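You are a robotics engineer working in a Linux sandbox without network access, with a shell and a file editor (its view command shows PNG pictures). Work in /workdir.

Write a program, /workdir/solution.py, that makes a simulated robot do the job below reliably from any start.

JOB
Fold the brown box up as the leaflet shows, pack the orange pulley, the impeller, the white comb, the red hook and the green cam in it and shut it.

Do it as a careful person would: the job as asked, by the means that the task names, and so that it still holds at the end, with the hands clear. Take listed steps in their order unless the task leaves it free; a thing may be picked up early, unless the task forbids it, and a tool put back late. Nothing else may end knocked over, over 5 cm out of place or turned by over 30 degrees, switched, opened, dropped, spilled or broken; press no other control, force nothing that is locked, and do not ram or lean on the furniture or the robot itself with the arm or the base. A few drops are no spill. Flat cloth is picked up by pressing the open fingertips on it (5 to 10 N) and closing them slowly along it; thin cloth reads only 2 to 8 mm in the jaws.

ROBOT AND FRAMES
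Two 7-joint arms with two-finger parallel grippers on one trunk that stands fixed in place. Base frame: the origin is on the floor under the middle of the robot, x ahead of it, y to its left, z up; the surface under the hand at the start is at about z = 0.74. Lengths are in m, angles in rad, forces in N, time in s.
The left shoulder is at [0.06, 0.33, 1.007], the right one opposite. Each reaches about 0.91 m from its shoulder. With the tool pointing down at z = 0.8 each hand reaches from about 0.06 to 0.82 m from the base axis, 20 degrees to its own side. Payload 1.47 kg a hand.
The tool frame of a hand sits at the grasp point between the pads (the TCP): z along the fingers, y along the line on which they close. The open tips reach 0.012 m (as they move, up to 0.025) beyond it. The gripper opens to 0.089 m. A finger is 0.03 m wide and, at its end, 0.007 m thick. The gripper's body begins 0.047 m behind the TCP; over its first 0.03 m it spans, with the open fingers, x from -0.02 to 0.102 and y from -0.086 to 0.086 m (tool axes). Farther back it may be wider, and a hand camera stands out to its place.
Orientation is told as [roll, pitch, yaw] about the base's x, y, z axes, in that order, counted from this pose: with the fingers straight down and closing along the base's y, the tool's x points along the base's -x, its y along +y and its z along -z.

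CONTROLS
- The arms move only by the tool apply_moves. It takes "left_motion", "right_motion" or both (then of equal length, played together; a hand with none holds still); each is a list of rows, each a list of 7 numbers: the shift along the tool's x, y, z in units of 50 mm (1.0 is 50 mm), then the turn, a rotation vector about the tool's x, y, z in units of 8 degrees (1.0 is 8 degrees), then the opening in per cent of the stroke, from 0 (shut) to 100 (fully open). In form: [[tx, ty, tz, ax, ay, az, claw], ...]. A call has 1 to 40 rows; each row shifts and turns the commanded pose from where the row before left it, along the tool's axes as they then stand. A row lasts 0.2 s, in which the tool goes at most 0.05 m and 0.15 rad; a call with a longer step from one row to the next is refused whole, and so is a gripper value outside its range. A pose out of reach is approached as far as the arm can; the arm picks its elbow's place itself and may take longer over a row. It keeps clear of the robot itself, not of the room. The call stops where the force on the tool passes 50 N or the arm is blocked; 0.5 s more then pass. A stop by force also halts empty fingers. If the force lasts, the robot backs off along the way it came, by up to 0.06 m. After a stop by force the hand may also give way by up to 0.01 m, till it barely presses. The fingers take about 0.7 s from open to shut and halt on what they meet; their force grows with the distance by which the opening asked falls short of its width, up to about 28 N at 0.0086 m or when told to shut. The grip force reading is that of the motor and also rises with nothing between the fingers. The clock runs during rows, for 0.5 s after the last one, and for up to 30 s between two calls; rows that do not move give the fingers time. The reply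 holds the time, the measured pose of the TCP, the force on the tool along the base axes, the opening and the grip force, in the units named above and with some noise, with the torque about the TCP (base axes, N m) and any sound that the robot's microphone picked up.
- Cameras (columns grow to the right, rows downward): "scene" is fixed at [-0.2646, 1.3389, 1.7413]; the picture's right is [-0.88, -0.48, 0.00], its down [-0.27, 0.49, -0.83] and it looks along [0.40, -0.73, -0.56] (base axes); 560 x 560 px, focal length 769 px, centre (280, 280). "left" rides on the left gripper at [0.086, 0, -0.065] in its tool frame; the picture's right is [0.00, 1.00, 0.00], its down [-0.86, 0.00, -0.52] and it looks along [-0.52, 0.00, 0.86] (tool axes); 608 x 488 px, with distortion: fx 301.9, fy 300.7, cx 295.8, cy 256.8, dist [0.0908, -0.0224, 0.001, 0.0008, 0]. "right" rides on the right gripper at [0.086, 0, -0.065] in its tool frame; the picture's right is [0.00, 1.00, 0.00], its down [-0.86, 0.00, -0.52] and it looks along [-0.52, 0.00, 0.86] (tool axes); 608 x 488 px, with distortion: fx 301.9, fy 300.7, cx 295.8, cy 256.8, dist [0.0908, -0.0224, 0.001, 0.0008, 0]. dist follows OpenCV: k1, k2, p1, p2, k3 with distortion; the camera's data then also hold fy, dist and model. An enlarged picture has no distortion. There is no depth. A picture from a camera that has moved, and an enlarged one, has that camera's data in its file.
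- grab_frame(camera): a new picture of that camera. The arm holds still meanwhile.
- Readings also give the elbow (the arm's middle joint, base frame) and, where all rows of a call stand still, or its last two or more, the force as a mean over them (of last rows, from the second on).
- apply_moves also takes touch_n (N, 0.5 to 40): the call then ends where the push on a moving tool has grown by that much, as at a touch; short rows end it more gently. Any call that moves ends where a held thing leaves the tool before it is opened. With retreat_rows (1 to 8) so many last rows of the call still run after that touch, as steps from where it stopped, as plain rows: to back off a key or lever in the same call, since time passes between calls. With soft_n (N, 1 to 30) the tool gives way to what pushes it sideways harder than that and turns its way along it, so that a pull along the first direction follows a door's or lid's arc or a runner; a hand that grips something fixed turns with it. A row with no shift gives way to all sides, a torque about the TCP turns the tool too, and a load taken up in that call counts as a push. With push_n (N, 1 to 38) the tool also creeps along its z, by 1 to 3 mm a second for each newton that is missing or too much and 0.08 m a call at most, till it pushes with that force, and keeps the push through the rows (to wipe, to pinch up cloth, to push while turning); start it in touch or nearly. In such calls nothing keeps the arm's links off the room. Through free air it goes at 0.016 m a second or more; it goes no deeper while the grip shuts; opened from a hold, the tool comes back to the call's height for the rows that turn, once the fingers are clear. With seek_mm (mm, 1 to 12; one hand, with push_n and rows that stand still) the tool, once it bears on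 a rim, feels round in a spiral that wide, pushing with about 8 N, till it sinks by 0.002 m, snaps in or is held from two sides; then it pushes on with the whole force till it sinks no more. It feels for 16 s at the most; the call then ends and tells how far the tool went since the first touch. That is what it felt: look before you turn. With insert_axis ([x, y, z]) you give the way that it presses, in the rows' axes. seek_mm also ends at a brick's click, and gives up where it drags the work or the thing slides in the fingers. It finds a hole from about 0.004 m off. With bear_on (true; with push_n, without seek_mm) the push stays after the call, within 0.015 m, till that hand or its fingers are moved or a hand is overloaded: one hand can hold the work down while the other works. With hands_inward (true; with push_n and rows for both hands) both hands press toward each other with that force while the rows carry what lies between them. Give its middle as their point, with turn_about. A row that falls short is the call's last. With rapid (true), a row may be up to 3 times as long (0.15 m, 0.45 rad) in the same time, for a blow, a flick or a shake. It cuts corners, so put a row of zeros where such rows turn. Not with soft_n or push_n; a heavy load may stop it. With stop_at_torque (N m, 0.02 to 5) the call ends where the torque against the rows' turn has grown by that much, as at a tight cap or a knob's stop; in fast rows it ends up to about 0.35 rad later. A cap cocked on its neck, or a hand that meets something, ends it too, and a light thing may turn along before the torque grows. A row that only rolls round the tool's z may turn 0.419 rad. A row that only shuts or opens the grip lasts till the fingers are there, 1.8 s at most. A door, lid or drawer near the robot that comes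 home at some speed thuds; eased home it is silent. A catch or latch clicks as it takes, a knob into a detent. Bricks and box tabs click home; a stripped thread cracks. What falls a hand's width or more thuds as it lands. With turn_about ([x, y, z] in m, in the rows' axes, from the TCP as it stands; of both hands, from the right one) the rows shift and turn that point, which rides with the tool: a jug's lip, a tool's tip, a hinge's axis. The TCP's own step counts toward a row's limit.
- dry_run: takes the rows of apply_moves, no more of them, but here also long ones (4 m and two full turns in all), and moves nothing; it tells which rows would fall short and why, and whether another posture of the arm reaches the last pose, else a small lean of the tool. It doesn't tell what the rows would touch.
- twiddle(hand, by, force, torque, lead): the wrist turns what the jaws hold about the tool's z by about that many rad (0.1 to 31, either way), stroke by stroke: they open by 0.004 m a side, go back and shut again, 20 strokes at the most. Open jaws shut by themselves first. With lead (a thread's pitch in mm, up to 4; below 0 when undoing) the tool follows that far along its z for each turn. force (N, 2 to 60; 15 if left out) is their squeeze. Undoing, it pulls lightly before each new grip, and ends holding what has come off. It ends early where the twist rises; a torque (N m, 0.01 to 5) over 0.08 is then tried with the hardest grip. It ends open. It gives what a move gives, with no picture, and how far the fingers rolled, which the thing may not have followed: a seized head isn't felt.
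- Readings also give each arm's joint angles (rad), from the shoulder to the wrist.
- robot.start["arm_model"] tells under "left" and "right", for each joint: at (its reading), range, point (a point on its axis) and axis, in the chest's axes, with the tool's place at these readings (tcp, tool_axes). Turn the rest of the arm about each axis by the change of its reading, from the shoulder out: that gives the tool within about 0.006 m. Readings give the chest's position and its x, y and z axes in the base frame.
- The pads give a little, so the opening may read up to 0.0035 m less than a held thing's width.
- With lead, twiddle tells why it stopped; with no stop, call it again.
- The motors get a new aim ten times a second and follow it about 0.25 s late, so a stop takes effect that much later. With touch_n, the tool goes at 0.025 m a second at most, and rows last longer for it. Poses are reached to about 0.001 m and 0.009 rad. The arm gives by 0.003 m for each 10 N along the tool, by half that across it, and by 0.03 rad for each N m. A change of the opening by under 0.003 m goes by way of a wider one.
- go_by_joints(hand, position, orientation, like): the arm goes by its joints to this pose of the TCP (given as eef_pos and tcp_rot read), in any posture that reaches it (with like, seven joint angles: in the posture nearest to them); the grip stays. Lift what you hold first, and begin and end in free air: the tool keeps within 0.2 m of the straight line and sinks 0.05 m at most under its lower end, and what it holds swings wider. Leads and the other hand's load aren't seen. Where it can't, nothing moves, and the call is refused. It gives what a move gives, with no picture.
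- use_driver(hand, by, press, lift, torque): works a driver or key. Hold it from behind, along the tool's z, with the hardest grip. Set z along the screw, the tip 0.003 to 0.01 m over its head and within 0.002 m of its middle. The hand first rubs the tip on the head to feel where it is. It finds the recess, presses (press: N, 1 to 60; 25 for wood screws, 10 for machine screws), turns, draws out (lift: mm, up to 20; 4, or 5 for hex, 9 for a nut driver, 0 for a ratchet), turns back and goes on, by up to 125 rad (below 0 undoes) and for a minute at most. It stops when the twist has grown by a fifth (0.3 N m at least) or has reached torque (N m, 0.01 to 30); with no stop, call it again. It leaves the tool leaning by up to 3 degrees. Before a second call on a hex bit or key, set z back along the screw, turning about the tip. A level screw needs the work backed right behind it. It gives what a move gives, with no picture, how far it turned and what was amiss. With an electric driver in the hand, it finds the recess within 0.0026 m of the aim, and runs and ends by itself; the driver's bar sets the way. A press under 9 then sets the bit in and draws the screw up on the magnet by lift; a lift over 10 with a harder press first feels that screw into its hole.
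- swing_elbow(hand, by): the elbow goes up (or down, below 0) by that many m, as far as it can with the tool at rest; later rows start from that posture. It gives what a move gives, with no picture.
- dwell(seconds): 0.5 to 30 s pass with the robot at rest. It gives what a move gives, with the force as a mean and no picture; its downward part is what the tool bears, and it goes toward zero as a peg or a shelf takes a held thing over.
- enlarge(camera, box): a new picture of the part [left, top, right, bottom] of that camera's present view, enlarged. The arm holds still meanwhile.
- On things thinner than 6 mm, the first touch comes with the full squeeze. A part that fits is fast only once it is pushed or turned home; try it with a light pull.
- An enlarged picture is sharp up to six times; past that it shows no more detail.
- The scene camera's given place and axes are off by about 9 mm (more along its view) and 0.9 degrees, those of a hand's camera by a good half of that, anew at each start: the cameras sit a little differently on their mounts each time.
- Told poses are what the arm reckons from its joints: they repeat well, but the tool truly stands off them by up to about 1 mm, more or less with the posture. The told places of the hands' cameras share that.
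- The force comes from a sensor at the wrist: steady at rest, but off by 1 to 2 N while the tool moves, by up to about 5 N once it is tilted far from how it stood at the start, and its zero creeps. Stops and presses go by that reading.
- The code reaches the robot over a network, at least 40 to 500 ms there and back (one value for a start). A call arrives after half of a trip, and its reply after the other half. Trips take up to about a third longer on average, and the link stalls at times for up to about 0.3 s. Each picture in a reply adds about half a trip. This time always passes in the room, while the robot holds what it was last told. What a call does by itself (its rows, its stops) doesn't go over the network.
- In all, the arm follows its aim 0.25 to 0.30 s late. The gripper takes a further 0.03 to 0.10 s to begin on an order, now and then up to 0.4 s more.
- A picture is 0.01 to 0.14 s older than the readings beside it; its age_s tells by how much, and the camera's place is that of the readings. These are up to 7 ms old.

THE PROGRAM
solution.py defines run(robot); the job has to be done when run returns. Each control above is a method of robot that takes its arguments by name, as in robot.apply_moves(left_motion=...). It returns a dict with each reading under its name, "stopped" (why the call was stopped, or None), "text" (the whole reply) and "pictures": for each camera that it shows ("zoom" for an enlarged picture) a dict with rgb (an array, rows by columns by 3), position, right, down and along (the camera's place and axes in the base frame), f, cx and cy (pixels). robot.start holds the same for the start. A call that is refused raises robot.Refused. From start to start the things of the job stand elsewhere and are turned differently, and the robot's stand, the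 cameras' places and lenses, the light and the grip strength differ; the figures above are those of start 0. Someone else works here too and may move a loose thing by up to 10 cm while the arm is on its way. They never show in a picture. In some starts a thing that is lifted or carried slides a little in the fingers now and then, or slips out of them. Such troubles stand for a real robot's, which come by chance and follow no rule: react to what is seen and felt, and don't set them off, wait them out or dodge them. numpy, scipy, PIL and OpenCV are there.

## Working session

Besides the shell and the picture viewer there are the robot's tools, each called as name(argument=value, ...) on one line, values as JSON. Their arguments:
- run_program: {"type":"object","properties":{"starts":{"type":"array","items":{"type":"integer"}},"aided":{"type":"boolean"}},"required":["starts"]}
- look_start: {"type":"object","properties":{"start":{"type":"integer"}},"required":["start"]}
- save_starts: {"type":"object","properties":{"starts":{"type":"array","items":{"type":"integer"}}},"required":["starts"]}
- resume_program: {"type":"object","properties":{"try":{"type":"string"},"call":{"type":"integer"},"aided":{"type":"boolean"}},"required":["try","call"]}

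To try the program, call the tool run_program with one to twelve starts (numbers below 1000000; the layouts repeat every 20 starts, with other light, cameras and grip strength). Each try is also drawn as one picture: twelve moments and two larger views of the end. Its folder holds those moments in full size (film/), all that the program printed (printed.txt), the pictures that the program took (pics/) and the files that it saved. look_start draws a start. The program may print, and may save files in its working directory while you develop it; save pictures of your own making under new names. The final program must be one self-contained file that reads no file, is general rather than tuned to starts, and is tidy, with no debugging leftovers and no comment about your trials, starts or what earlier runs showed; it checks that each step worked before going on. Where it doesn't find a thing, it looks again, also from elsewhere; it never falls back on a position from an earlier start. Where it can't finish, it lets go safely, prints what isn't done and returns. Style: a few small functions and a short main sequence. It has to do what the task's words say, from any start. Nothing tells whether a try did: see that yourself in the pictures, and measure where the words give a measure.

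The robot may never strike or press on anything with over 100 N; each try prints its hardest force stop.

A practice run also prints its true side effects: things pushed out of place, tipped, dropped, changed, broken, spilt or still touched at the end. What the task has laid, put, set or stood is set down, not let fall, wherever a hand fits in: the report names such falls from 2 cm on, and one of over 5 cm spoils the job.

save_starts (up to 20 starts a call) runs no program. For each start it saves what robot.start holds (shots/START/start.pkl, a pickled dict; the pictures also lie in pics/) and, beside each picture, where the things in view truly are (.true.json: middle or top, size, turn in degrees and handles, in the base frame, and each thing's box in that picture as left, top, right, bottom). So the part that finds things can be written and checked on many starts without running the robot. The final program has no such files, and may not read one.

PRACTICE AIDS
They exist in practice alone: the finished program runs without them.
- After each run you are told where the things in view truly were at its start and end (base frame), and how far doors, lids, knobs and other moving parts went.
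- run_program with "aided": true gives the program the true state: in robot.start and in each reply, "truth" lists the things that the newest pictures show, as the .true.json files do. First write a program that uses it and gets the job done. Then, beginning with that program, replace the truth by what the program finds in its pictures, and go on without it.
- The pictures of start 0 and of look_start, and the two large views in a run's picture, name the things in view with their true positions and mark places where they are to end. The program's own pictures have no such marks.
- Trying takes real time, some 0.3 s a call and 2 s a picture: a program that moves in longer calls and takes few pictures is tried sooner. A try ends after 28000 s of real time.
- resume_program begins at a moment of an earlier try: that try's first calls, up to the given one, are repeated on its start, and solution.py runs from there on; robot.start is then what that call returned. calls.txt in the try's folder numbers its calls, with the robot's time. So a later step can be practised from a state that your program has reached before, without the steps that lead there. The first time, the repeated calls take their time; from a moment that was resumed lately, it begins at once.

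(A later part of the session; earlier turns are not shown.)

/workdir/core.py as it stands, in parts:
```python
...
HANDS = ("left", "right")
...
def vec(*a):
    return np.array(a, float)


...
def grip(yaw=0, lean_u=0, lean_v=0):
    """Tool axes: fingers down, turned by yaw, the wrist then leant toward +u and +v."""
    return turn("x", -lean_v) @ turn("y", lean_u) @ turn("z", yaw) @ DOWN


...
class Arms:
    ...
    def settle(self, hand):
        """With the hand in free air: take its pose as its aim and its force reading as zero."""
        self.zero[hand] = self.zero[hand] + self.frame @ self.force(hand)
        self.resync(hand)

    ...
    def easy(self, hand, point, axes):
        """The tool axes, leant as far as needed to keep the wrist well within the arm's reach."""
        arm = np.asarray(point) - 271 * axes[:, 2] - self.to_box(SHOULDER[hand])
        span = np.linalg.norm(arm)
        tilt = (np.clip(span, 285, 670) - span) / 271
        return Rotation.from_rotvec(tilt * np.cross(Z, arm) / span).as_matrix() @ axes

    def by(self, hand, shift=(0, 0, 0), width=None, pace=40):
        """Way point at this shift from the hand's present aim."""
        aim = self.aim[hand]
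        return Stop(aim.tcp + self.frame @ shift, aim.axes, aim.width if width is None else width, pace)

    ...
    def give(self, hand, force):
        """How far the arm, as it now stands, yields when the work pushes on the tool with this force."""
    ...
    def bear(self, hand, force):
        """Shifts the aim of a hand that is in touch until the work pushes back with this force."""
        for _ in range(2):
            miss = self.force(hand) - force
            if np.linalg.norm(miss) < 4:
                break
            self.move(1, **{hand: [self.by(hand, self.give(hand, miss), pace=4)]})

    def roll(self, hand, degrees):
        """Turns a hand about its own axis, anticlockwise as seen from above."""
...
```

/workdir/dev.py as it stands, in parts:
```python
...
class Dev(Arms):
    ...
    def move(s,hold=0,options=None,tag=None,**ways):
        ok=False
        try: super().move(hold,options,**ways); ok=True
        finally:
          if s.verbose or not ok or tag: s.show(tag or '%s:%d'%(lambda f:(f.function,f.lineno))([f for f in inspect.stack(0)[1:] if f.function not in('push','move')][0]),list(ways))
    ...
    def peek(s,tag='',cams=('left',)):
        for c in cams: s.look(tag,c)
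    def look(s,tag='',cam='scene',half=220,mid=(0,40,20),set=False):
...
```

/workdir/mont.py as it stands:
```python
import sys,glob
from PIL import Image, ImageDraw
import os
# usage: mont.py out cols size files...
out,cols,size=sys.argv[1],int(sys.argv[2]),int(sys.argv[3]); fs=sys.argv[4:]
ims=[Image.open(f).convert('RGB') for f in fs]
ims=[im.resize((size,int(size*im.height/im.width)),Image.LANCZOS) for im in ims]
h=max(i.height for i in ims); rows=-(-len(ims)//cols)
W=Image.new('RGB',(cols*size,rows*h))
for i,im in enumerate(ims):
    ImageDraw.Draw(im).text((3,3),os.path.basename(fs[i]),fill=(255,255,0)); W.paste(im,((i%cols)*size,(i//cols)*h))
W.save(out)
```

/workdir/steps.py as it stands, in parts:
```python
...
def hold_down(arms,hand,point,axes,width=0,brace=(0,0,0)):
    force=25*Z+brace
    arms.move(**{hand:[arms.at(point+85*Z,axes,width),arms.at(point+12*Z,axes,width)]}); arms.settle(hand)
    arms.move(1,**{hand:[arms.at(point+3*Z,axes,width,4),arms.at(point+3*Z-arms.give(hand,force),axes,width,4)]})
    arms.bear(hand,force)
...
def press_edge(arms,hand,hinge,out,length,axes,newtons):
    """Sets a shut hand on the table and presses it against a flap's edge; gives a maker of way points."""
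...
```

run_program(starts=[10], aided=true)

```text
start 10: the program ran to its end; ended at 41 s after 28 calls; force stops 0; side effects: order box is still touched; picture: runs/031_start10/film.png
truly, at the start (base frame, m): brown box middle [0.4, 0.18, 0.741], turned 1.0 degrees; orange pulley middle [0.331, -0.085, 0.748], turned 23.0 degrees; brown box inside top [0.4, 0.182, 0.743], turned 1.0 degrees; impeller middle [0.444, -0.093, 0.748], turned 101.0 degrees; white comb middle [0.584, 0.038, 0.748], turned -97.0 degrees; red hook middle [0.455, -0.177, 0.748], turned 105.0 degrees; green cam middle [0.368, -0.194, 0.748], turned -44.0 degrees; brown box right side middle [0.513, 0.182, 0.741], turned to -0.0 degrees (shut 90.0, open 0.0); brown box right back ear middle [0.511, 0.29, 0.741], turned to 0.0 degrees (shut 90.0, open 0.0); brown box back wall middle [0.398, 0.288, 0.741], turned to -0.0 degrees (shut 90.0, open 0.0); yellow plug middle [0.434, -0.276, 0.745], turned -90.0 degrees; brown box right front ear middle [0.516, 0.075, 0.741], turned to -0.0 degrees (shut 90.0, open 0.0); brown box right lid wing middle [0.498, 0.397, 0.741], turned to 0.0 degrees (shut 90.0, open 0.0); brown box front wall middle [0.403, 0.072, 0.741], turned to -0.0 degrees (shut 90.0, open 0.0); yellow plug middle [0.434, -0.324, 0.745], turned -90.0 degrees; brown box lid middle [0.396, 0.391, 0.741], turned to 0.0 degrees (shut 90.0, open 0.0)
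truly, at the end (base frame, m): brown box middle [0.401, 0.18, 0.741], turned 1.0 degrees; orange pulley middle [0.331, -0.085, 0.748], turned 23.0 degrees; impeller middle [0.444, -0.093, 0.748], turned 101.0 degrees; red hook middle [0.455, -0.177, 0.748], turned 105.0 degrees; green cam middle [0.368, -0.194, 0.748], turned -44.0 degrees; brown box right side middle [0.515, 0.183, 0.742], turned to 0.1 degrees (shut 90.0, open 0.0); brown box left side middle [0.318, 0.179, 0.768], turned to 95.8 degrees (shut 90.0, open 0.0); brown box back wall middle [0.399, 0.289, 0.742], turned to 0.1 degrees (shut 90.0, open 0.0); brown box right back ear middle [0.512, 0.29, 0.742], turned to 0.1 degrees (shut 90.0, open 0.0); brown box front wall middle [0.404, 0.072, 0.742], turned to 0.0 degrees (shut 90.0, open 0.0); brown box left front ear middle [0.3, 0.079, 0.77], turned to -43.5 degrees (shut 90.0, open 0.0); brown box left back ear middle [0.295, 0.278, 0.77], turned to -43.5 degrees (shut 90.0, open 0.0); brown box right front ear middle [0.517, 0.075, 0.742], turned to 0.0 degrees (shut 90.0, open 0.0); brown box wall top middle [0.404, 0.042, 0.742], turned to -0.0 degrees (shut 90.0, open 0.0); brown box inner wall middle [0.405, 0.013, 0.742], turned to -0.0 degrees (shut 90.0, open 0.0); brown box lid middle [0.397, 0.392, 0.742], turned to -0.1 degrees (shut 90.0, open 0.0)
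truly, parts that move: brown box right side turns from 90 (shut) to 0 (open) degrees: -0 at the start, -0 to 0.1 on the way, 0.1 at the end; brown box right back ear turns from 90 (shut) to 0 (open) degrees: 0 at the start, 0 to 0.1 on the way, 0.1 at the end; brown box back wall turns from 90 (shut) to 0 (open) degrees: -0 at the start, -0 to 0.2 on the way, 0.1 at the end; brown box right front ear turns from 90 (shut) to 0 (open) degrees: -0 at the start, -0 to -0 on the way, 0 at the end; brown box right lid wing turns from 90 (shut) to 0 (open) degrees: 0 at the start, 0 to 0 on the way, 0 at the end; brown box front wall turns from 90 (shut) to 0 (open) degrees: -0 at the start, -0 to -0 on the way, 0 at the end; brown box lid turns from 90 (shut) to 0 (open) degrees: 0 at the start, -0.1 to 0 on the way, -0.1 at the end; brown box left front ear turns from 90 (shut) to 0 (open) degrees: -0 at the start, -78.9 to -0 on the way, -43.5 at the end
[24.6] run:13 R(-73.2 3.8 35.3) e(-3 1 0) F(-4 0 1)
   LOOK  ([1.0, -0.0, 1.0], 1.0, 0) ls132
[26.2] run:15 R(-70.2 3.9 32.8) e(-3 -0 2) F(-5 -2 4)
   LOOK  ([1.0, -0.0, 1.0], 1.0, 0) lbe-4 lfe-4 ls137
[27.8] run:15 R(-67.4 3.9 29.3) e(-4 -0 3) F(-7 -4 7)
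   LOOK  ([1.0, -0.0, 1.0], 1.0, 0) lbe-16 lfe-16 ls142
[29.4] run:15 R(-64.8 3.9 26.3) e(-5 -0 5) F(-10 -7 10)
   LOOK  ([1.0, -0.0, 1.0], 1.0, 0) lbe-30 lfe-30 ls148
[31.0] run:15 R(-61.6 4.3 20.8) e(-4 0 5) F(-7 -5 8)
   LOOK  ([1.0, -0.0, 1.0], 1.0, 0) lbe-64 lfe-64 ls157
[32.6] run:15 R(-60.0 4.7 17.8) e(-4 1 7) F(-9 -6 12)
   LOOK  ([1.0, -0.0, 1.0], 1.0, 0) lbe-76 lfe-76 ls160
[34.2] run:15 R(-59.6 4.8 16.7) e(-5 1 11) F(-13 -10 20)
   LOOK  ([1.0, -0.0, 1.0], 1.0, 0) lbe-79 lfe-79 ls161
[35.8] run:15 R(-59.2 5.1 16.3) e(-6 1 15) F(-18 -15 30)
   LOOK  ([1.0, -0.0, 1.0], 1.0, 0) lbe-79 lfe-79 ls162
[37.4] run:15 R(-59.0 5.4 15.9) e(-5 1 20) F(-18 -16 34)
   LOOK  ([1.0, -0.0, 1.0], 1.0, 0) lbe-79 lfe-79 ls162
[40.8] run:17 R(-111.9 4.1 91.7) e(-0 0 1) F(-0 0 -0)
   LOOK  ([1.0, -0.0, 1.0], 1.0, 0) lbe-44 lfe-44 ls96
   LOOK  ([1.0, -0.0, 1.0], 1.0, 0) lbe-44 lfe-44 ls96
```

```bash
cd /workdir && head -14 runs/031_start10/calls.txt; cat > solution.py <<'E'
import sys; sys.path.insert(0,'/workdir')
from dev import *
from steps import *
def run(robot):
    a=arms=Dev(robot); a.verbose=False
    a.move(left=[a.at((45,100,200),grip())],right=[a.at((-160,-150,150),grip())]); a.roll('left',180)
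    s=-1; out=s*U; hand,holder=HANDS[::s]
    hold_down(arms,holder,-45*out,grip(90-90*s,0,-25*s),0,-4*out)
    at=press_edge(arms,hand,86.5*out,out,53,grip(90+90*s,0,15*s),13)
    way=[at(53*c,53*n,4,13) for c,n in map(polar,(8,16,24,32))]+[at(61,28,8),at(61,1,15),at(53,1,5,10)]
    way+=[at(53*c,53*n-10,6,10) for c,n in map(polar,range(20,56,7))]
    arms.move(1,**{hand:way+[at(42*c+1.5*n,42*n-1.5*c,10,6) for c,n in map(polar,np.linspace(70,130,6))]}); a.peek(cams=('left',))
    a.verbose=True
    for t in (0,2,5,10,20,20):
        a.move(right=[at(-15,40,8),at(-34,30,8),at(-37,26,4)]); 
        if t: robot.dwell(seconds=t)
        a.peek(t); a.verbose=False
        a.move(right=[at(-15,40,8),at(10,42,8),at(35,40,8)]); a.peek('rest')
    robot.dwell(seconds=30); a.peek('later')
E
```

```text
1 3.1 s apply_moves
2 5.4 s apply_moves
3 7.3 s apply_moves
4 9.5 s apply_moves
5 10.6 s apply_moves
6 12.9 s apply_moves
7 16.0 s apply_moves
8 24.6 s apply_moves
9 24.8 s grab_frame
10 26.2 s apply_moves
11 26.4 s grab_frame
12 27.8 s apply_moves
13 27.9 s grab_frame
14 29.4 s apply_moves
```

run_program(starts=[10], aided=true)

```text
start 10: the program ran to its end; ended at 157 s after 40 calls; force stops 0; side effects: order box is still touched; picture: runs/032_start10/film.png
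truly, at the start (base frame, m): brown box middle [0.4, 0.18, 0.741], turned 1.0 degrees; orange pulley middle [0.331, -0.085, 0.748], turned 23.0 degrees; brown box inside top [0.4, 0.182, 0.743], turned 1.0 degrees; impeller middle [0.444, -0.093, 0.748], turned 101.0 degrees; white comb middle [0.584, 0.038, 0.748], turned -97.0 degrees; red hook middle [0.455, -0.177, 0.748], turned 105.0 degrees; green cam middle [0.368, -0.194, 0.748], turned -44.0 degrees; brown box right side middle [0.513, 0.182, 0.741], turned to -0.0 degrees (shut 90.0, open 0.0); brown box right back ear middle [0.511, 0.29, 0.741], turned to 0.0 degrees (shut 90.0, open 0.0); brown box back wall middle [0.398, 0.288, 0.741], turned to -0.0 degrees (shut 90.0, open 0.0); yellow plug middle [0.434, -0.276, 0.745], turned -90.0 degrees; brown box right front ear middle [0.516, 0.075, 0.741], turned to -0.0 degrees (shut 90.0, open 0.0); brown box right lid wing middle [0.498, 0.397, 0.741], turned to 0.0 degrees (shut 90.0, open 0.0); brown box front wall middle [0.403, 0.072, 0.741], turned to -0.0 degrees (shut 90.0, open 0.0); yellow plug middle [0.434, -0.324, 0.745], turned -90.0 degrees; brown box lid middle [0.396, 0.391, 0.741], turned to 0.0 degrees (shut 90.0, open 0.0)
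truly, at the end (base frame, m): brown box middle [0.4, 0.181, 0.741], turned 1.0 degrees; orange pulley middle [0.331, -0.085, 0.748], turned 23.0 degrees; impeller middle [0.444, -0.093, 0.748], turned 101.0 degrees; white comb middle [0.584, 0.038, 0.748], turned -97.0 degrees; red hook middle [0.455, -0.177, 0.748], turned 105.0 degrees; green cam middle [0.368, -0.194, 0.748], turned -44.0 degrees; brown box left side middle [0.311, 0.179, 0.768], turned to 85.0 degrees (shut 90.0, open 0.0); brown box right side middle [0.513, 0.183, 0.742], turned to 0.1 degrees (shut 90.0, open 0.0); brown box back wall middle [0.398, 0.289, 0.741], turned to 0.1 degrees (shut 90.0, open 0.0); brown box left front ear middle [0.31, 0.072, 0.768], turned to -6.8 degrees (shut 90.0, open 0.0); brown box right back ear middle [0.511, 0.29, 0.742], turned to 0.1 degrees (shut 90.0, open 0.0); brown box left back ear middle [0.306, 0.286, 0.768], turned to -6.8 degrees (shut 90.0, open 0.0); brown box front wall middle [0.402, 0.072, 0.742], turned to 0.0 degrees (shut 90.0, open 0.0); brown box right front ear middle [0.515, 0.075, 0.742], turned to 0.0 degrees (shut 90.0, open 0.0); brown box wall top middle [0.403, 0.042, 0.742], turned to -0.0 degrees (shut 90.0, open 0.0); brown box inner wall middle [0.403, 0.013, 0.742], turned to -0.0 degrees (shut 90.0, open 0.0)
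truly, parts that move: brown box right side turns from 90 (shut) to 0 (open) degrees: -0 at the start, -0 to 0.1 on the way, 0.1 at the end; brown box right back ear turns from 90 (shut) to 0 (open) degrees: 0 at the start, 0 to 0.1 on the way, 0.1 at the end; brown box back wall turns from 90 (shut) to 0 (open) degrees: -0 at the start, -0 to 0.1 on the way, 0.1 at the end; brown box right front ear turns from 90 (shut) to 0 (open) degrees: -0 at the start, -0 to -0 on the way, 0 at the end; brown box right lid wing turns from 90 (shut) to 0 (open) degrees: 0 at the start, 0 to 0 on the way, 0 at the end; brown box front wall turns from 90 (shut) to 0 (open) degrees: -0 at the start, -0 to -0 on the way, 0 at the end; brown box lid turns from 90 (shut) to 0 (open) degrees: 0 at the start, 0 to 0 on the way, 0 at the end; brown box left front ear turns from 90 (shut) to 0 (open) degrees: -0 at the start, -18.1 to -0 on the way, -6.8 at the end
   LOOK  ([1.0, -0.0, 1.0], 1.0, 0) ls133
[27.1] run:15 R(-69.2 3.5 28.9) e(-4 -0 2) F(-9 -4 6)
   LOOK 0 ([1.0, -0.0, 1.0], 1.0, 0) lbe-14 lfe-14 ls142
   LOOK rest ([1.0, -0.0, 1.0], 1.0, 0) lbe-2 lfe-2 ls76
   LOOK 2 ([1.0, -0.0, 1.0], 1.0, 0) lbe-18 lfe-18 ls143
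   LOOK rest ([1.0, -0.0, 1.0], 1.0, 0) lbe-5 lfe-5 ls83
   LOOK 5 ([1.0, -0.0, 1.0], 1.0, 0) lbe-18 lfe-18 ls143
   LOOK rest ([1.0, -0.0, 1.0], 1.0, 0) lbe-6 lfe-6 ls85
   LOOK 10 ([1.0, -0.0, 1.0], 1.0, 0) lbe-18 lfe-18 ls143
   LOOK rest ([1.0, -0.0, 1.0], 1.0, 0) lbe-7 lfe-7 ls85
   LOOK 20 ([1.0, 1.0, 1.0], 1.0, 0) lbe-17 lfe-17 ls142
   LOOK rest ([1.0, 1.0, 1.0], 1.0, 0) lbe-7 lfe-7 ls85
   LOOK 20 ([1.0, 1.0, 1.0], 1.0, 0) lbe-17 lfe-17 ls142
   LOOK rest ([1.0, 1.0, 1.0], 1.0, 0) lbe-7 lfe-7 ls85
   LOOK later ([0.0, 1.0, 1.0], 1.0, 0) lbe-7 lfe-7 ls85
```

```bash
cd /workdir
cat > steps.py <<'E'
from core import *
def hold_down(arms,hand,point,axes,width=0,brace=(0,0,0)):
    force=25*Z+brace
    arms.move(**{hand:[arms.at(point+85*Z,axes,width),arms.at(point+12*Z,axes,width)]}); arms.settle(hand)
    arms.move(1,**{hand:[arms.at(point+3*Z,axes,width,4),arms.at(point+3*Z-0.8*arms.give(hand,force),axes,width,4)]})
    arms.bear(hand,force)
def let_up(arms,hand,height=90):
    tip=arms.tip(hand); axes=arms.frame.T@arms.aim[hand].axes; width=arms.aim[hand].width; width+=8*(width>0)
    arms.move(**{hand:[arms.by(hand,4*Z,width),arms.at(tip+3*Z,axes,width,5),arms.at(tip+height*Z,axes,width)]})
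def press_edge(arms,hand,hinge,out,length,axes,newtons):
    """Sets a shut hand on the table and presses it against a flap's edge; gives a maker of way points."""
    nose=(-15*np.sign(axes[:,0]@out),4*np.sign(-axes[2,1]),0); slack=0
    def at(d,z,pace=40,load=0,lift=0): return arms.at(hinge+(d+slack)*out+z*Z-arms.give(hand,load*out+lift*Z),axes,0,pace,nose)
    arms.move(**{hand:[at(length+7,85),at(length+7,6)]}); arms.settle(hand)
    arms.move(1,**{hand:[at(length+7,-0.7,3),at(length,-0.7,3),at(length,-0.7,2.5,newtons)]})
    arms.bear(hand,newtons*out+2*Z)
    slack=(arms.aim[hand].tcp-at(length,0,0,newtons).tcp)@arms.frame@out
    return at
def fold_side(arms,s):
    out=s*U; hand,holder=HANDS[::s]
    hold_down(arms,holder,-45*out,grip(90-90*s,0,-25*s),0,-4*out)
    at=press_edge(arms,hand,86.5*out,out,53,grip(90+90*s,0,15*s),13)
    way=[at(53*c,53*n,4,13) for c,n in map(polar,(8,16,24,32))]+[at(61,28,8),at(61,1,15),at(53,1,5,10)]
    way+=[at(53*c,53*n-10,6,10) for c,n in map(polar,range(20,56,7))]
    way+=[at(42*c+1.5*n,42*n-1.5*c,10,6) for c,n in map(polar,np.linspace(70,130,5))]
    arms.move(18,**{hand:way+[at(-37,25,4,10,10)]}); arms.peek(cams=(holder,))
    arms.move(**{hand:[at(-15,50,15),at(10,90,20)]})
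    let_up(arms,holder); arms.look(set=True)
def ear(arms,hand,s,e,axes):
    def at(du,dv,z=20,width=0,pace=15):
        point=vec(s*(86.5+du),e*(78.5+dv),z); finger=(0,-np.sign(s*axes[0,1])*(width/2+4),0)
        return arms.at(point,arms.easy(hand,point+s*width/2*U,axes),width,pace,finger)
    way=[at(38,38,90,pace=40),at(38,38,pace=25),at(38,38),at(-10,38),at(-32,25),at(-34,25,20,76,8),at(-42,20,20,76),at(-42,-10,20,76),at(-34,-30,20,76,10)]
    arms.move(12,**{hand:way})
    arms.move(**{hand:[at(-76,-30,20,84,8),at(-66,-30,20,84,6),at(-66,-30,90,84,30)]})
def ears(arms,hand,holder,e):
    axes=grip(180+90*e,0,8*e); hold_axes=grip(180-90*e,0,-10*e); spot=vec(0,-70 if e>0 else 45,0)
    arms.move(**{hand:[arms.at((0,e*130,100),axes)],holder:[arms.at(spot+100*Z,hold_axes,50)]})
    hold_down(arms,holder,spot,hold_axes,50)
    for s in (-1,1): ear(arms,hand,s,e,axes)
    arms.look()
def front_wall(arms):
    at=press_edge(arms,'right',-81.5*V,-V,110,grip(90),11)
    way=[at(np.sqrt(r*r-z*z),z,4,load) for z,r,load in [(11,109.7,10),(22,109,8),(33,108.5,6),(45,108,5),(57,107,4),(68,106,4),(81,105,4),(90,103,4)]]
    arms.move(10,right=way+[at(30,96,6,3),at(12,98,6,3),at(-3,97,6,3)]); arms.peek()
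    arms.move(right=[at(40,98,15),at(80,90,15),at(115,85,20)]); arms.peek()
def jaws(arms,a,b,pace=6):
    gap=vec(0,*b)-vec(0,*a); width=np.linalg.norm(gap); lean=np.degrees(np.arctan2(gap[2],gap[1]))
    return arms.at(vec(0,*a)+gap/2,grip(180,0,-lean),width,pace)
def roll_wall(arms):
    arms.move(right=[jaws(arms,(-225,42),(-185,82),20),jaws(arms,(-210,35),(-170,75),10)]); arms.settle('right')
    for a,b in [((-170,38),(-130,78)),((-125,42),(-85,82)),((-84,40),(-46,80)),((-83,35),(-40,58)),((-83,30),(-45,40))]:
        arms.move(right=[jaws(arms,a,b)]); arms.peek((a,b))
E
cat > solution.py <<'E'
import sys; sys.path.insert(0,'/workdir')
from dev import *
from steps import *
def run(robot):
    a=Dev(robot); a.verbose=False
    a.move(left=[a.at((45,100,200),grip())],right=[a.at((-160,-150,150),grip())]); a.roll('left',180)
    fold_side(a,-1); fold_side(a,1)
    a.move(left=[a.at((60,150,120),grip(180))],right=[a.at((0,-120,120),grip())]); a.roll('left',90); a.roll('right',-270)
    ears(a,'left','right',1); let_up(a,'right'); ears(a,'right','left',-1); a.peek()
    a.verbose=True; a.hide=('lbe','rbe')
    a.move(right=[a.at((0,-215,100),grip(90))])
    front_wall(a); roll_wall(a)
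    a.look(half=130,mid=(0,-50,50))
E
```

```text
(no output)
```

run_program(starts=[10], aided=true)

```text
start 10: the program ran to its end; ended at 169 s after 68 calls; force stops 0; side effects: order box is still touched; order box front is still touched; order box inner is still touched; picture: runs/033_start10/film.png
truly, at the start (base frame, m): brown box middle [0.4, 0.18, 0.741], turned 1.0 degrees; orange pulley middle [0.331, -0.085, 0.748], turned 23.0 degrees; brown box inside top [0.4, 0.182, 0.743], turned 1.0 degrees; impeller middle [0.444, -0.093, 0.748], turned 101.0 degrees; white comb middle [0.584, 0.038, 0.748], turned -97.0 degrees; red hook middle [0.455, -0.177, 0.748], turned 105.0 degrees; green cam middle [0.368, -0.194, 0.748], turned -44.0 degrees; brown box right side middle [0.513, 0.182, 0.741], turned to -0.0 degrees (shut 90.0, open 0.0); brown box right back ear middle [0.511, 0.29, 0.741], turned to 0.0 degrees (shut 90.0, open 0.0); brown box back wall middle [0.398, 0.288, 0.741], turned to -0.0 degrees (shut 90.0, open 0.0); yellow plug middle [0.434, -0.276, 0.745], turned -90.0 degrees; brown box right front ear middle [0.516, 0.075, 0.741], turned to -0.0 degrees (shut 90.0, open 0.0); brown box right lid wing middle [0.498, 0.397, 0.741], turned to 0.0 degrees (shut 90.0, open 0.0); brown box front wall middle [0.403, 0.072, 0.741], turned to -0.0 degrees (shut 90.0, open 0.0); yellow plug middle [0.434, -0.324, 0.745], turned -90.0 degrees; brown box lid middle [0.396, 0.391, 0.741], turned to 0.0 degrees (shut 90.0, open 0.0)
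truly, at the end (base frame, m): brown box middle [0.4, 0.18, 0.741], turned 1.0 degrees; orange pulley middle [0.331, -0.085, 0.748], turned 23.0 degrees; brown box inside top [0.4, 0.182, 0.743], turned 1.0 degrees; impeller middle [0.444, -0.093, 0.748], turned 101.0 degrees; white comb middle [0.577, 0.095, 0.748], turned -96.0 degrees; red hook middle [0.455, -0.177, 0.748], turned 105.0 degrees; green cam middle [0.368, -0.194, 0.748], turned -44.0 degrees; brown box wall top middle [0.402, 0.103, 0.797], turned to 32.2 degrees (shut 90.0, open 0.0); brown box inner wall middle [0.401, 0.131, 0.797], turned to 62.6 degrees (shut 90.0, open 0.0); brown box front wall middle [0.402, 0.1, 0.768], turned to 92.1 degrees (shut 90.0, open 0.0); brown box back wall middle [0.399, 0.289, 0.742], turned to 0.2 degrees (shut 90.0, open 0.0); brown box left back ear middle [0.337, 0.261, 0.772], turned to 82.3 degrees (shut 90.0, open 0.0); brown box right back ear middle [0.461, 0.265, 0.772], turned to 80.1 degrees (shut 90.0, open 0.0); brown box right front ear middle [0.464, 0.11, 0.772], turned to 103.7 degrees (shut 90.0, open 0.0); brown box left front ear middle [0.339, 0.108, 0.772], turned to 103.7 degrees (shut 90.0, open 0.0); brown box left side middle [0.31, 0.179, 0.768], turned to 81.4 degrees (shut 90.0, open 0.0)
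truly, parts that move: brown box right side turns from 90 (shut) to 0 (open) degrees: -0 at the start, -0 to 151.7 on the way, 81.3 at the end; brown box right back ear turns from 90 (shut) to 0 (open) degrees: 0 at the start, -46.6 to 144 on the way, 80.1 at the end; brown box back wall turns from 90 (shut) to 0 (open) degrees: -0 at the start, -1.3 to 0.2 on the way, 0.2 at the end; brown box right front ear turns from 90 (shut) to 0 (open) degrees: -0 at the start, -46.6 to 144.4 on the way, 103.7 at the end; brown box right lid wing turns from 90 (shut) to 0 (open) degrees: 0 at the start, 0 to 0 on the way, 0 at the end; brown box front wall turns from 90 (shut) to 0 (open) degrees: -0 at the start, -0 to 92.9 on the way, 92.1 at the end; brown box lid turns from 90 (shut) to 0 (open) degrees: 0 at the start, -0.2 to 0 on the way, -0.2 at the end; brown box left front ear turns from 90 (shut) to 0 (open) degrees: -0 at the start, -39.4 to 146.4 on the way, 103.7 at the end
   LOOK  ([1.0, -0.0, 1.0], 1.0, 0) lbe-39 lfe-39 ls150
   LOOK  ([-1.0, 0.0, 1.0], 1.0, 0) lbe-17 lfe-17 ls85
   frame [399. 180. 740.] 1.0
   LOOK  ([0.0, 1.0, 1.0], 1.0, 0) lbe-17 lfe-17 ls85 rbe-47 rfe-47 rs152
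   LOOK  ([0.0, 0.0, 1.0], 1.0, 0) lbe-17 lfe-17 ls85 rbe-20 rfe-20 rs86
   frame [399. 180. 740.] 1.0
   LOOK  ([1.0, -0.0, 2.0], 1.0, 0) lfe-17 ls82 rbe80 rfe-20 rs84
   LOOK  ([1.0, -1.0, 1.0], 1.0, 0) lbe82 lfe81 ls82 rbe80 rfe80 rs83
   LOOK  ([1.0, -1.0, 1.0], 1.0, 0) lbe82 lfe81 ls82 rbe80 rfe80 rs83
[134.9] run:11 R(-0.2 -214.1 102.1) e(-0 1 2) F(0 -0 0)
[136.3] press_edge:14 R(0.0 -213.0 7.6) e(-0 1 2) F(0 -0 0)
[139.1] press_edge:15 R(0.5 -207.6 0.7) e(2 -7 0) F(1 -11 4)
[150.9] front_wall:45 R(-1.5 -92.3 98.5) e(-1 -0 1) F(0 -1 1)
   LOOK  ([1.0, -0.0, 1.0], 1.0, 0) fw78 iw8 lfe87 ls80 rs81 wt25
[153.6] front_wall:46 R(-0.9 -211.8 85.3) e(-1 -0 0) F(0 -0 -0)
   LOOK  ([1.0, -0.0, 1.0], 1.0, 0) fw40 lfe81 ls80 rs81 wt12
[157.7] roll_wall:51 R(-0.7 -190.2 56.1) e(-1 -0 1) F(1 -0 -1) w56.4
[159.9] roll_wall:53 R(1.2 -150.6 61.7) e(1 -1 3) F(-1 -3 6) w57.2
   LOOK ((-170, 38), (-130, 78)) ([1.0, -0.0, 1.0], 1.0, 0) fw46 iw10 ls80 rfe80 rs81 wt28
[162.6] roll_wall:53 R(0.3 -105.1 62.2) e(0 -0 0) F(0 -1 -0) w56.4
   LOOK ((-125, 42), (-85, 82)) ([1.0, -0.0, 1.0], 1.0, 0) fw83 iw4 lfe88 ls80 rfe88 wt18
[165.0] roll_wall:53 R(0.3 -65.5 62.0) e(0 -0 2) F(-0 -2 2) w58.1
   LOOK ((-84, 40), (-46, 80)) ([1.0, -0.0, 1.0], 1.0, 0) fw93 iw9 lfe106 ls80 rfe107 wt30
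[166.6] roll_wall:53 R(1.2 -60.0 53.6) e(1 1 7) F(-2 -1 10) w51.3
   LOOK ((-83, 35), (-40, 58)) ([1.0, -0.0, 1.0], 1.0, 0) fw93 iw14 lfe107 ls80 rfe107 wt55
[168.0] roll_wall:53 R(1.3 -60.6 48.9) e(1 3 13) F(-4 -3 22) w45.6
   LOOK ((-83, 30), (-45, 40)) ([1.0, -0.0, 1.0], 1.0, 0) fw92 iw62 lfe104 ls81 rfe104 wt32
   LOOK  ([1.0, -0.0, 1.0], 1.0, 0) fw92 iw62 lfe104 ls81 rfe104 wt32
```

```bash
cd /workdir && head -14 runs/033_start10/printed.txt | cut -c1-200
```

```text
   LOOK  ([1.0, -0.0, 1.0], 1.0, 0) lbe-39 lfe-39 ls150
   LOOK  ([-1.0, 0.0, 1.0], 1.0, 0) lbe-17 lfe-17 ls85
   frame [399. 180. 740.] 1.0
   LOOK  ([0.0, 1.0, 1.0], 1.0, 0) lbe-17 lfe-17 ls85 rbe-47 rfe-47 rs152
   LOOK  ([0.0, 0.0, 1.0], 1.0, 0) lbe-17 lfe-17 ls85 rbe-20 rfe-20 rs86
   frame [399. 180. 740.] 1.0
   LOOK  ([1.0, -0.0, 2.0], 1.0, 0) lfe-17 ls82 rbe80 rfe-20 rs84
   LOOK  ([1.0, -1.0, 1.0], 1.0, 0) lbe82 lfe81 ls82 rbe80 rfe80 rs83
   LOOK  ([1.0, -1.0, 1.0], 1.0, 0) lbe82 lfe81 ls82 rbe80 rfe80 rs83
[134.9] run:11 R(-0.2 -214.1 102.1) e(-0 1 2) F(0 -0 0)
[136.3] press_edge:14 R(0.0 -213.0 7.6) e(-0 1 2) F(0 -0 0)
[139.1] press_edge:15 R(0.5 -207.6 0.7) e(2 -7 0) F(1 -11 4)
[150.9] front_wall:45 R(-1.5 -92.3 98.5) e(-1 -0 1) F(0 -1 1)
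   LOOK  ([1.0, -0.0, 1.0], 1.0, 0) fw78 iw8 lfe87 ls80 rs81 wt25
```

```bash
cd /workdir && python3 - <<'E'
s=open('steps.py').read()
s=s.replace("arms.move(18,**{hand:way+[at(-37,25,4,10,10)]})","arms.move(22,**{hand:way+[at(-37,25,4,10,10),at(-41,19,3,10,12)]})")
s=s.replace("at(-34,-30,20,76,10)]","at(-24,-25,20,76,10)]").replace("at(-76,-30,20,84,8),at(-66,-30,20,84,6),at(-66,-30,90,84,30)","at(-76,-25,20,84,8),at(-66,-25,20,84,6),at(-66,-25,90,84,30)")
a=s.index('def roll_wall')
s=s[:a]+'''def roll_wall(arms):
    arms.move(right=[jaws(arms,(-220,50),(-185,85),20),jaws(arms,(-205,40),(-170,75),10)]); arms.settle('right')
    arms.move(right=[jaws(arms,(-170,50),(-135,85)),jaws(arms,(-135,60),(-100,95))]); arms.peek()
    for a,b in [((-107,62),(-72,97)),((-93,49),(-56,86)),((-87,40),(-48,71)),((-86,35),(-47,57)),((-85,30),(-50,42)),((-84,25),(-58,30))]:
        arms.move(right=[jaws(arms,a,b)]); arms.peek((a,b))
        if arms.force('right')[2]>25: return
    arms.move(2,right=[arms.at((0,-78,25),grip(180),12,4),arms.at((0,-78,25),grip(180),0,4)]); arms.peek()
    arms.move(right=[arms.at((0,-78,25),grip(180),30,4),arms.at((0,-78,25),grip(180),30,4),arms.at((0,-78,100),grip(180),30)]); arms.peek()
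'''
open('steps.py','w').write(s)
E
```

```text
(no output)
```

run_program(starts=[10], aided=true)

```text
start 10: the program crashed; ended at 82 s after 33 calls; force stops 1, the hardest at 50 N; side effects: order box front is still touched; order box left back ear is still touched; picture: runs/034_start10/film.png
truly, at the start (base frame, m): brown box middle [0.4, 0.18, 0.741], turned 1.0 degrees; orange pulley middle [0.331, -0.085, 0.748], turned 23.0 degrees; brown box inside top [0.4, 0.182, 0.743], turned 1.0 degrees; impeller middle [0.444, -0.093, 0.748], turned 101.0 degrees; white comb middle [0.584, 0.038, 0.748], turned -97.0 degrees; red hook middle [0.455, -0.177, 0.748], turned 105.0 degrees; green cam middle [0.368, -0.194, 0.748], turned -44.0 degrees; brown box right side middle [0.513, 0.182, 0.741], turned to -0.0 degrees (shut 90.0, open 0.0); brown box right back ear middle [0.511, 0.29, 0.741], turned to 0.0 degrees (shut 90.0, open 0.0); brown box back wall middle [0.398, 0.288, 0.741], turned to -0.0 degrees (shut 90.0, open 0.0); yellow plug middle [0.434, -0.276, 0.745], turned -90.0 degrees; brown box right front ear middle [0.516, 0.075, 0.741], turned to -0.0 degrees (shut 90.0, open 0.0); brown box right lid wing middle [0.498, 0.397, 0.741], turned to 0.0 degrees (shut 90.0, open 0.0); brown box front wall middle [0.403, 0.072, 0.741], turned to -0.0 degrees (shut 90.0, open 0.0); yellow plug middle [0.434, -0.324, 0.745], turned -90.0 degrees; brown box lid middle [0.396, 0.391, 0.741], turned to 0.0 degrees (shut 90.0, open 0.0)
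truly, at the end (base frame, m): brown box middle [0.401, 0.18, 0.742], turned 1.0 degrees; orange pulley middle [0.331, -0.085, 0.748], turned 23.0 degrees; brown box inside top [0.4, 0.182, 0.743], turned 1.0 degrees; impeller middle [0.444, -0.093, 0.748], turned 101.0 degrees; white comb middle [0.584, 0.038, 0.748], turned -97.0 degrees; red hook middle [0.455, -0.177, 0.748], turned 105.0 degrees; green cam middle [0.368, -0.194, 0.748], turned -44.0 degrees; brown box front wall middle [0.403, 0.072, 0.742], turned to -0.0 degrees (shut 90.0, open 0.0); brown box left back ear middle [0.292, 0.28, 0.765], turned to -34.1 degrees (shut 90.0, open 0.0); brown box wall top middle [0.403, 0.042, 0.742], turned to 0.0 degrees (shut 90.0, open 0.0); brown box inner wall middle [0.404, 0.012, 0.742], turned to 0.0 degrees (shut 90.0, open 0.0); brown box right front ear middle [0.507, 0.082, 0.769], turned to -40.5 degrees (shut 90.0, open 0.0); brown box left front ear middle [0.294, 0.077, 0.765], turned to -39.2 degrees (shut 90.0, open 0.0); brown box right side middle [0.486, 0.182, 0.768], turned to 92.5 degrees (shut 90.0, open 0.0); brown box left lid wing middle [0.294, 0.393, 0.741], turned to 0.0 degrees (shut 90.0, open 0.0); brown box left side middle [0.31, 0.178, 0.768], turned to 82.2 degrees (shut 90.0, open 0.0)
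truly, parts that move: brown box right side turns from 90 (shut) to 0 (open) degrees: -0 at the start, -0 to 160.1 on the way, 92.5 at the end; brown box right back ear turns from 90 (shut) to 0 (open) degrees: 0 at the start, -75.3 to 0.1 on the way, -40.4 at the end; brown box back wall turns from 90 (shut) to 0 (open) degrees: -0 at the start, -0.2 to 0.1 on the way, -0.2 at the end; brown box right front ear turns from 90 (shut) to 0 (open) degrees: -0 at the start, -75.3 to -0 on the way, -40.5 at the end; brown box right lid wing turns from 90 (shut) to 0 (open) degrees: 0 at the start, 0 to 0 on the way, 0 at the end; brown box front wall turns from 90 (shut) to 0 (open) degrees: -0 at the start, -0 to 0.2 on the way, -0 at the end; brown box lid turns from 90 (shut) to 0 (open) degrees: 0 at the start, -0.1 to 0 on the way, -0.1 at the end; brown box left front ear turns from 90 (shut) to 0 (open) degrees: -0 at the start, -73.1 to -0 on the way, -39.2 at the end
   LOOK  ([1.0, -0.0, 1.0], 1.0, 0) lbe-73 lfe-73 ls159
   LOOK  ([0.0, 0.0, 1.0], 1.0, 0) lbe-39 lfe-39 ls92
   frame [400. 180. 740.] 1.0
   LOOK  ([0.0, 0.0, 1.0], 1.0, 0) lbe-39 lfe-39 ls92 rbe-75 rfe-75 rs160
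   LOOK  ([0.0, 0.0, 1.0], 1.0, 0) lbe-39 lfe-39 ls92 rbe-40 rfe-40 rs92
   frame [400. 180. 740.] 1.0
[82.0] ear:34 L(-132.9 117.4 41.0) e(0 0 0) F(-1 1 4) stopped in row 8 (left hand): the force on the tool passed its limit at 50 N (the readings are from after the stop); the commanded pose is now the measured one
Traceback (most recent call last):
  File "solution.py", line 9, in run
    ears(a,'left','right',1); let_up(a,'right'); ears(a,'right','left',-1); a.peek()
    ~~~~^^^^^^^^^^^^^^^^^^^^
  File "/workdir/steps.py", line 40, in ears
    for s in (-1,1): ear(arms,hand,s,e,axes)
                     ~~~^^^^^^^^^^^^^^^^^^^^
  File "/workdir/steps.py", line 34, in ear
    arms.move(12,**{hand:way})
    ~~~~~~~~~^^^^^^^^^^^^^^^^^
  File "/workdir/dev.py", line 20, in move
    try: super().move(hold,options,**ways); ok=True
         ~~~~~~~~~~~~^^^^^^^^^^^^^^^^^^^^^
  File "/workdir/core.py", line 112, in move
    raise Snag("a move was cut short")
core.Snag: a move was cut short
```

```bash
cd /workdir && head -14 runs/034_start10/printed.txt | cut -c1-200
```

```text
   LOOK  ([1.0, -0.0, 1.0], 1.0, 0) lbe-73 lfe-73 ls159
   LOOK  ([0.0, 0.0, 1.0], 1.0, 0) lbe-39 lfe-39 ls92
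   frame [400. 180. 740.] 1.0
   LOOK  ([0.0, 0.0, 1.0], 1.0, 0) lbe-39 lfe-39 ls92 rbe-75 rfe-75 rs160
   LOOK  ([0.0, 0.0, 1.0], 1.0, 0) lbe-39 lfe-39 ls92 rbe-40 rfe-40 rs92
   frame [400. 180. 740.] 1.0
[82.0] ear:34 L(-132.9 117.4 41.0) e(0 0 0) F(-1 1 4) stopped in row 8 (left hand): the force on the tool passed its limit at 50 N (the readings are from after the stop); the commanded pose is now the
Traceback (most recent call last):
  File "solution.py", line 9, in run
    ears(a,'left','right',1); let_up(a,'right'); ears(a,'right','left',-1); a.peek()
```

```bash
cd /workdir && tail -8 runs/034_start10/calls.txt; python3 - <<'E'
s=open('steps.py').read()
s=s.replace("at(38,38,90,pace=40),at(38,38,pace=25),at(38,38),at(-10,38)","at(40,5,90,pace=40),at(40,5,pace=25),at(40,5),at(20,28),at(-10,38)")
open('steps.py','w').write(s)
E
cat > solution.py <<'E'
import sys; sys.path.insert(0,'/workdir')
from dev import *
from steps import *
def run(robot):
    a=Dev(robot,10,(400,180,1)); a.verbose=False
    ears(a,'left','right',1); let_up(a,'right'); ears(a,'right','left',-1); a.peek()
    a.verbose=True; a.hide=('lbe','rbe')
    a.move(right=[a.at((0,-215,100),grip(90))])
    front_wall(a); roll_wall(a)
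    a.look(half=130,mid=(0,-50,50))
E
```

```text
26 68.6 s apply_moves
27 70.2 s apply_moves
28 73.3 s apply_moves
29 74.4 s apply_moves
30 75.8 s apply_moves
31 78.6 s apply_moves
32 79.8 s apply_moves
33 82.0 s apply_moves
```

resume_program(try="runs/034_start10", call=28, aided=true)

```text
start 10: the program ran to its end; ended at 181 s after 49 calls; force stops 0; side effects: order box is still touched; order box left side is still touched; picture: runs/035_start10/film.png
truly, at the start (base frame, m): brown box middle [0.4, 0.18, 0.741], turned 1.0 degrees; orange pulley middle [0.331, -0.085, 0.748], turned 23.0 degrees; brown box inside top [0.4, 0.182, 0.743], turned 1.0 degrees; impeller middle [0.444, -0.093, 0.748], turned 101.0 degrees; white comb middle [0.584, 0.038, 0.748], turned -97.0 degrees; red hook middle [0.455, -0.177, 0.748], turned 105.0 degrees; green cam middle [0.368, -0.194, 0.748], turned -44.0 degrees; brown box right side middle [0.513, 0.182, 0.741], turned to -0.0 degrees (shut 90.0, open 0.0); brown box right back ear middle [0.511, 0.29, 0.741], turned to 0.0 degrees (shut 90.0, open 0.0); brown box back wall middle [0.398, 0.288, 0.741], turned to -0.0 degrees (shut 90.0, open 0.0); yellow plug middle [0.434, -0.276, 0.745], turned -90.0 degrees; brown box right front ear middle [0.516, 0.075, 0.741], turned to -0.0 degrees (shut 90.0, open 0.0); brown box right lid wing middle [0.498, 0.397, 0.741], turned to 0.0 degrees (shut 90.0, open 0.0); brown box front wall middle [0.403, 0.072, 0.741], turned to -0.0 degrees (shut 90.0, open 0.0); yellow plug middle [0.434, -0.324, 0.745], turned -90.0 degrees; brown box lid middle [0.396, 0.391, 0.741], turned to 0.0 degrees (shut 90.0, open 0.0)
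truly, at the end (base frame, m): brown box middle [0.425, 0.19, 0.741], turned 12.0 degrees; orange pulley middle [0.331, -0.085, 0.748], turned 23.0 degrees; brown box inside top [0.425, 0.191, 0.743], turned 12.0 degrees; impeller middle [0.444, -0.093, 0.748], turned 101.0 degrees; white comb middle [0.584, 0.038, 0.748], turned -97.0 degrees; red hook middle [0.455, -0.177, 0.748], turned 105.0 degrees; green cam middle [0.368, -0.194, 0.748], turned -44.0 degrees; brown box left side middle [0.355, 0.175, 0.764], turned to 122.1 degrees (shut 90.0, open 0.0); brown box back wall middle [0.403, 0.296, 0.742], turned to 0.3 degrees (shut 90.0, open 0.0); brown box left back ear middle [0.331, 0.28, 0.765], turned to -3.8 degrees (shut 90.0, open 0.0); brown box right back ear middle [0.472, 0.288, 0.774], turned to 74.0 degrees (shut 90.0, open 0.0); brown box left front ear middle [0.375, 0.069, 0.765], turned to -4.1 degrees (shut 90.0, open 0.0); brown box right side middle [0.517, 0.209, 0.767], turned to 75.4 degrees (shut 90.0, open 0.0); brown box front wall middle [0.448, 0.084, 0.742], turned to -0.0 degrees (shut 90.0, open 0.0); brown box wall top middle [0.454, 0.055, 0.742], turned to 5.5 degrees (shut 90.0, open 0.0); brown box inner wall middle [0.46, 0.026, 0.744], turned to -1.4 degrees (shut 90.0, open 0.0)
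truly, parts that move: brown box right side turns from 90 (shut) to 0 (open) degrees: -0 at the start, -0 to 160.1 on the way, 75.4 at the end; brown box right back ear turns from 90 (shut) to 0 (open) degrees: 0 at the start, -75.3 to 134.2 on the way, 74 at the end; brown box back wall turns from 90 (shut) to 0 (open) degrees: -0 at the start, -0.8 to 0.4 on the way, 0.3 at the end; brown box right front ear turns from 90 (shut) to 0 (open) degrees: -0 at the start, -75.3 to -0 on the way, -15.4 at the end; brown box right lid wing turns from 90 (shut) to 0 (open) degrees: 0 at the start, 0 to 0 on the way, 0 at the end; brown box front wall turns from 90 (shut) to 0 (open) degrees: -0 at the start, -0 to 0.6 on the way, -0 at the end; brown box lid turns from 90 (shut) to 0 (open) degrees: 0 at the start, -0.4 to 0 on the way, -0.3 at the end; brown box left front ear turns from 90 (shut) to 0 (open) degrees: -0 at the start, -73.1 to 2.7 on the way, -4.1 at the end
   LOOK  ([9.0, -4.0, 2.0], -2.0, 0) lfe-39 ls92 rbe74 rfe-40 rs92
   LOOK  ([27.0, 11.0, 1.0], 12.0, 0) lbe-4 ls123 rbe74 rfe-15 rs73
   LOOK  ([27.0, 11.0, 1.0], 12.0, 0) lbe-4 ls123 rbe74 rfe-15 rs73
[138.8] run:8 R(-1.7 -213.9 99.9) e(-2 1 -0) F(-0 -1 0)
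[140.3] press_edge:14 R(-1.0 -213.5 5.4) e(-1 -0 -1) F(-0 -0 0)
[143.1] press_edge:15 R(0.2 -208.1 0.5) e(2 -8 0) F(1 -13 2)
[154.9] front_wall:45 R(-1.1 -91.2 98.1) e(-1 0 1) F(0 -0 -0)
   LOOK  ([26.0, 11.0, 1.0], 12.0, 0) lfe-4 ls123 rs74 wt6
[157.5] front_wall:46 R(-1.3 -211.0 85.7) e(-1 1 1) F(0 -0 -0)
   LOOK  ([26.0, 10.0, 1.0], 12.0, 0) lfe-4 ls123 rs75 wt6
[161.5] roll_wall:51 R(0.0 -186.4 58.3) e(-0 1 1) F(1 -0 -0) w49.7
[164.8] roll_wall:52 R(-0.7 -118.0 77.9) e(-1 -0 0) F(0 -0 -0) w49.7
   LOOK  ([26.0, 10.0, 1.0], 12.0, 0) lfe-4 ls123 rs75 wt6
[166.8] roll_wall:54 R(-1.1 -89.6 79.6) e(-1 -0 -0) F(-0 -0 -0) w49.7
   LOOK ((-107, 62), (-72, 97)) ([26.0, 10.0, 1.0], 12.0, 0) lfe-4 ls123 rs75 wt6
[169.2] roll_wall:54 R(-1.0 -74.9 67.8) e(-1 -0 0) F(-0 -0 1) w52.4
   LOOK ((-93, 49), (-56, 86)) ([26.0, 10.0, 1.0], 12.0, 0) ls123 rs75 wt6
[170.8] roll_wall:54 R(-1.0 -68.6 55.8) e(-1 -1 0) F(1 -0 1) w50.8
   LOOK ((-87, 40), (-48, 71)) ([26.0, 10.0, 1.0], 12.0, 0) lfe-10 ls123 rs75 wt6
[172.2] roll_wall:54 R(-1.2 -66.7 46.2) e(-1 -0 0) F(1 -0 1) w44.8
   LOOK ((-86, 35), (-47, 57)) ([26.0, 10.0, 1.0], 12.0, 0) lfe-12 ls123 rs75 wt6
[173.6] roll_wall:54 R(-0.5 -68.3 36.7) e(-0 -1 1) F(0 0 0) w37.3
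   LOOK ((-85, 30), (-50, 42)) ([26.0, 10.0, 1.0], 12.0, 0) lfe-9 ls123 rs75 wt6
[175.0] roll_wall:54 R(-1.2 -71.5 28.8) e(-1 -1 1) F(1 -0 1) w25.9
   LOOK ((-84, 25), (-58, 30)) ([26.0, 10.0, 1.0], 12.0, 0) lfe-11 ls123 rs75 wt6
[177.8] roll_wall:56 R(-0.9 -78.8 25.4) e(-1 -1 0) F(0 0 1)
   LOOK  ([26.0, 10.0, 1.0], 12.0, 0) lfe-4 ls123 rs75 wt6
[180.0] roll_wall:57 R(-0.8 -79.2 100.6) e(-1 -1 1) F(-0 0 0) w30.0
   LOOK  ([25.0, 10.0, 1.0], 12.0, 0) lfe-4 ls122 rs75 wt6
   LOOK  ([25.0, 10.0, 1.0], 12.0, 0) lfe-4 ls122 rs75 wt6
```

```bash
cd /workdir && head -12 runs/035_start10/printed.txt | cut -c1-200
```

```text
   LOOK  ([9.0, -4.0, 2.0], -2.0, 0) lfe-39 ls92 rbe74 rfe-40 rs92
   LOOK  ([27.0, 11.0, 1.0], 12.0, 0) lbe-4 ls123 rbe74 rfe-15 rs73
   LOOK  ([27.0, 11.0, 1.0], 12.0, 0) lbe-4 ls123 rbe74 rfe-15 rs73
[138.8] run:8 R(-1.7 -213.9 99.9) e(-2 1 -0) F(-0 -1 0)
[140.3] press_edge:14 R(-1.0 -213.5 5.4) e(-1 -0 -1) F(-0 -0 0)
[143.1] press_edge:15 R(0.2 -208.1 0.5) e(2 -8 0) F(1 -13 2)
[154.9] front_wall:45 R(-1.1 -91.2 98.1) e(-1 0 1) F(0 -0 -0)
   LOOK  ([26.0, 11.0, 1.0], 12.0, 0) lfe-4 ls123 rs74 wt6
[157.5] front_wall:46 R(-1.3 -211.0 85.7) e(-1 1 1) F(0 -0 -0)
   LOOK  ([26.0, 10.0, 1.0], 12.0, 0) lfe-4 ls123 rs75 wt6
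[161.5] roll_wall:51 R(0.0 -186.4 58.3) e(-0 1 1) F(1 -0 -0) w49.7
[164.8] roll_wall:52 R(-0.7 -118.0 77.9) e(-1 -0 0) F(0 -0 -0) w49.7
```

```bash
cd /workdir && ls runs/035_start10/pics | grep zoom; sed -n 27,45p runs/035_start10/calls.txt; python3 mont.py pics/a.png 2 600 $(ls runs/035_start10/pics/*zoom.png | head -4)
```

```text
051_zoom.json
051_zoom.png
066_zoom.json
066_zoom.png
100_zoom.json
100_zoom.png
27 70.2 s apply_moves
28 73.3 s apply_moves
29 74.6 s apply_moves
30 75.9 s apply_moves
31 78.8 s apply_moves
32 79.9 s apply_moves
33 88.5 s apply_moves
34 91.4 s apply_moves
35 100.1 s apply_moves
36 103.2 s apply_moves
37 103.4 s enlarge
38 105.6 s apply_moves
39 107.3 s apply_moves
40 108.7 s apply_moves
41 110.6 s apply_moves
42 111.8 s apply_moves
43 112.9 s apply_moves
44 121.4 s apply_moves
45 124.5 s apply_moves
```

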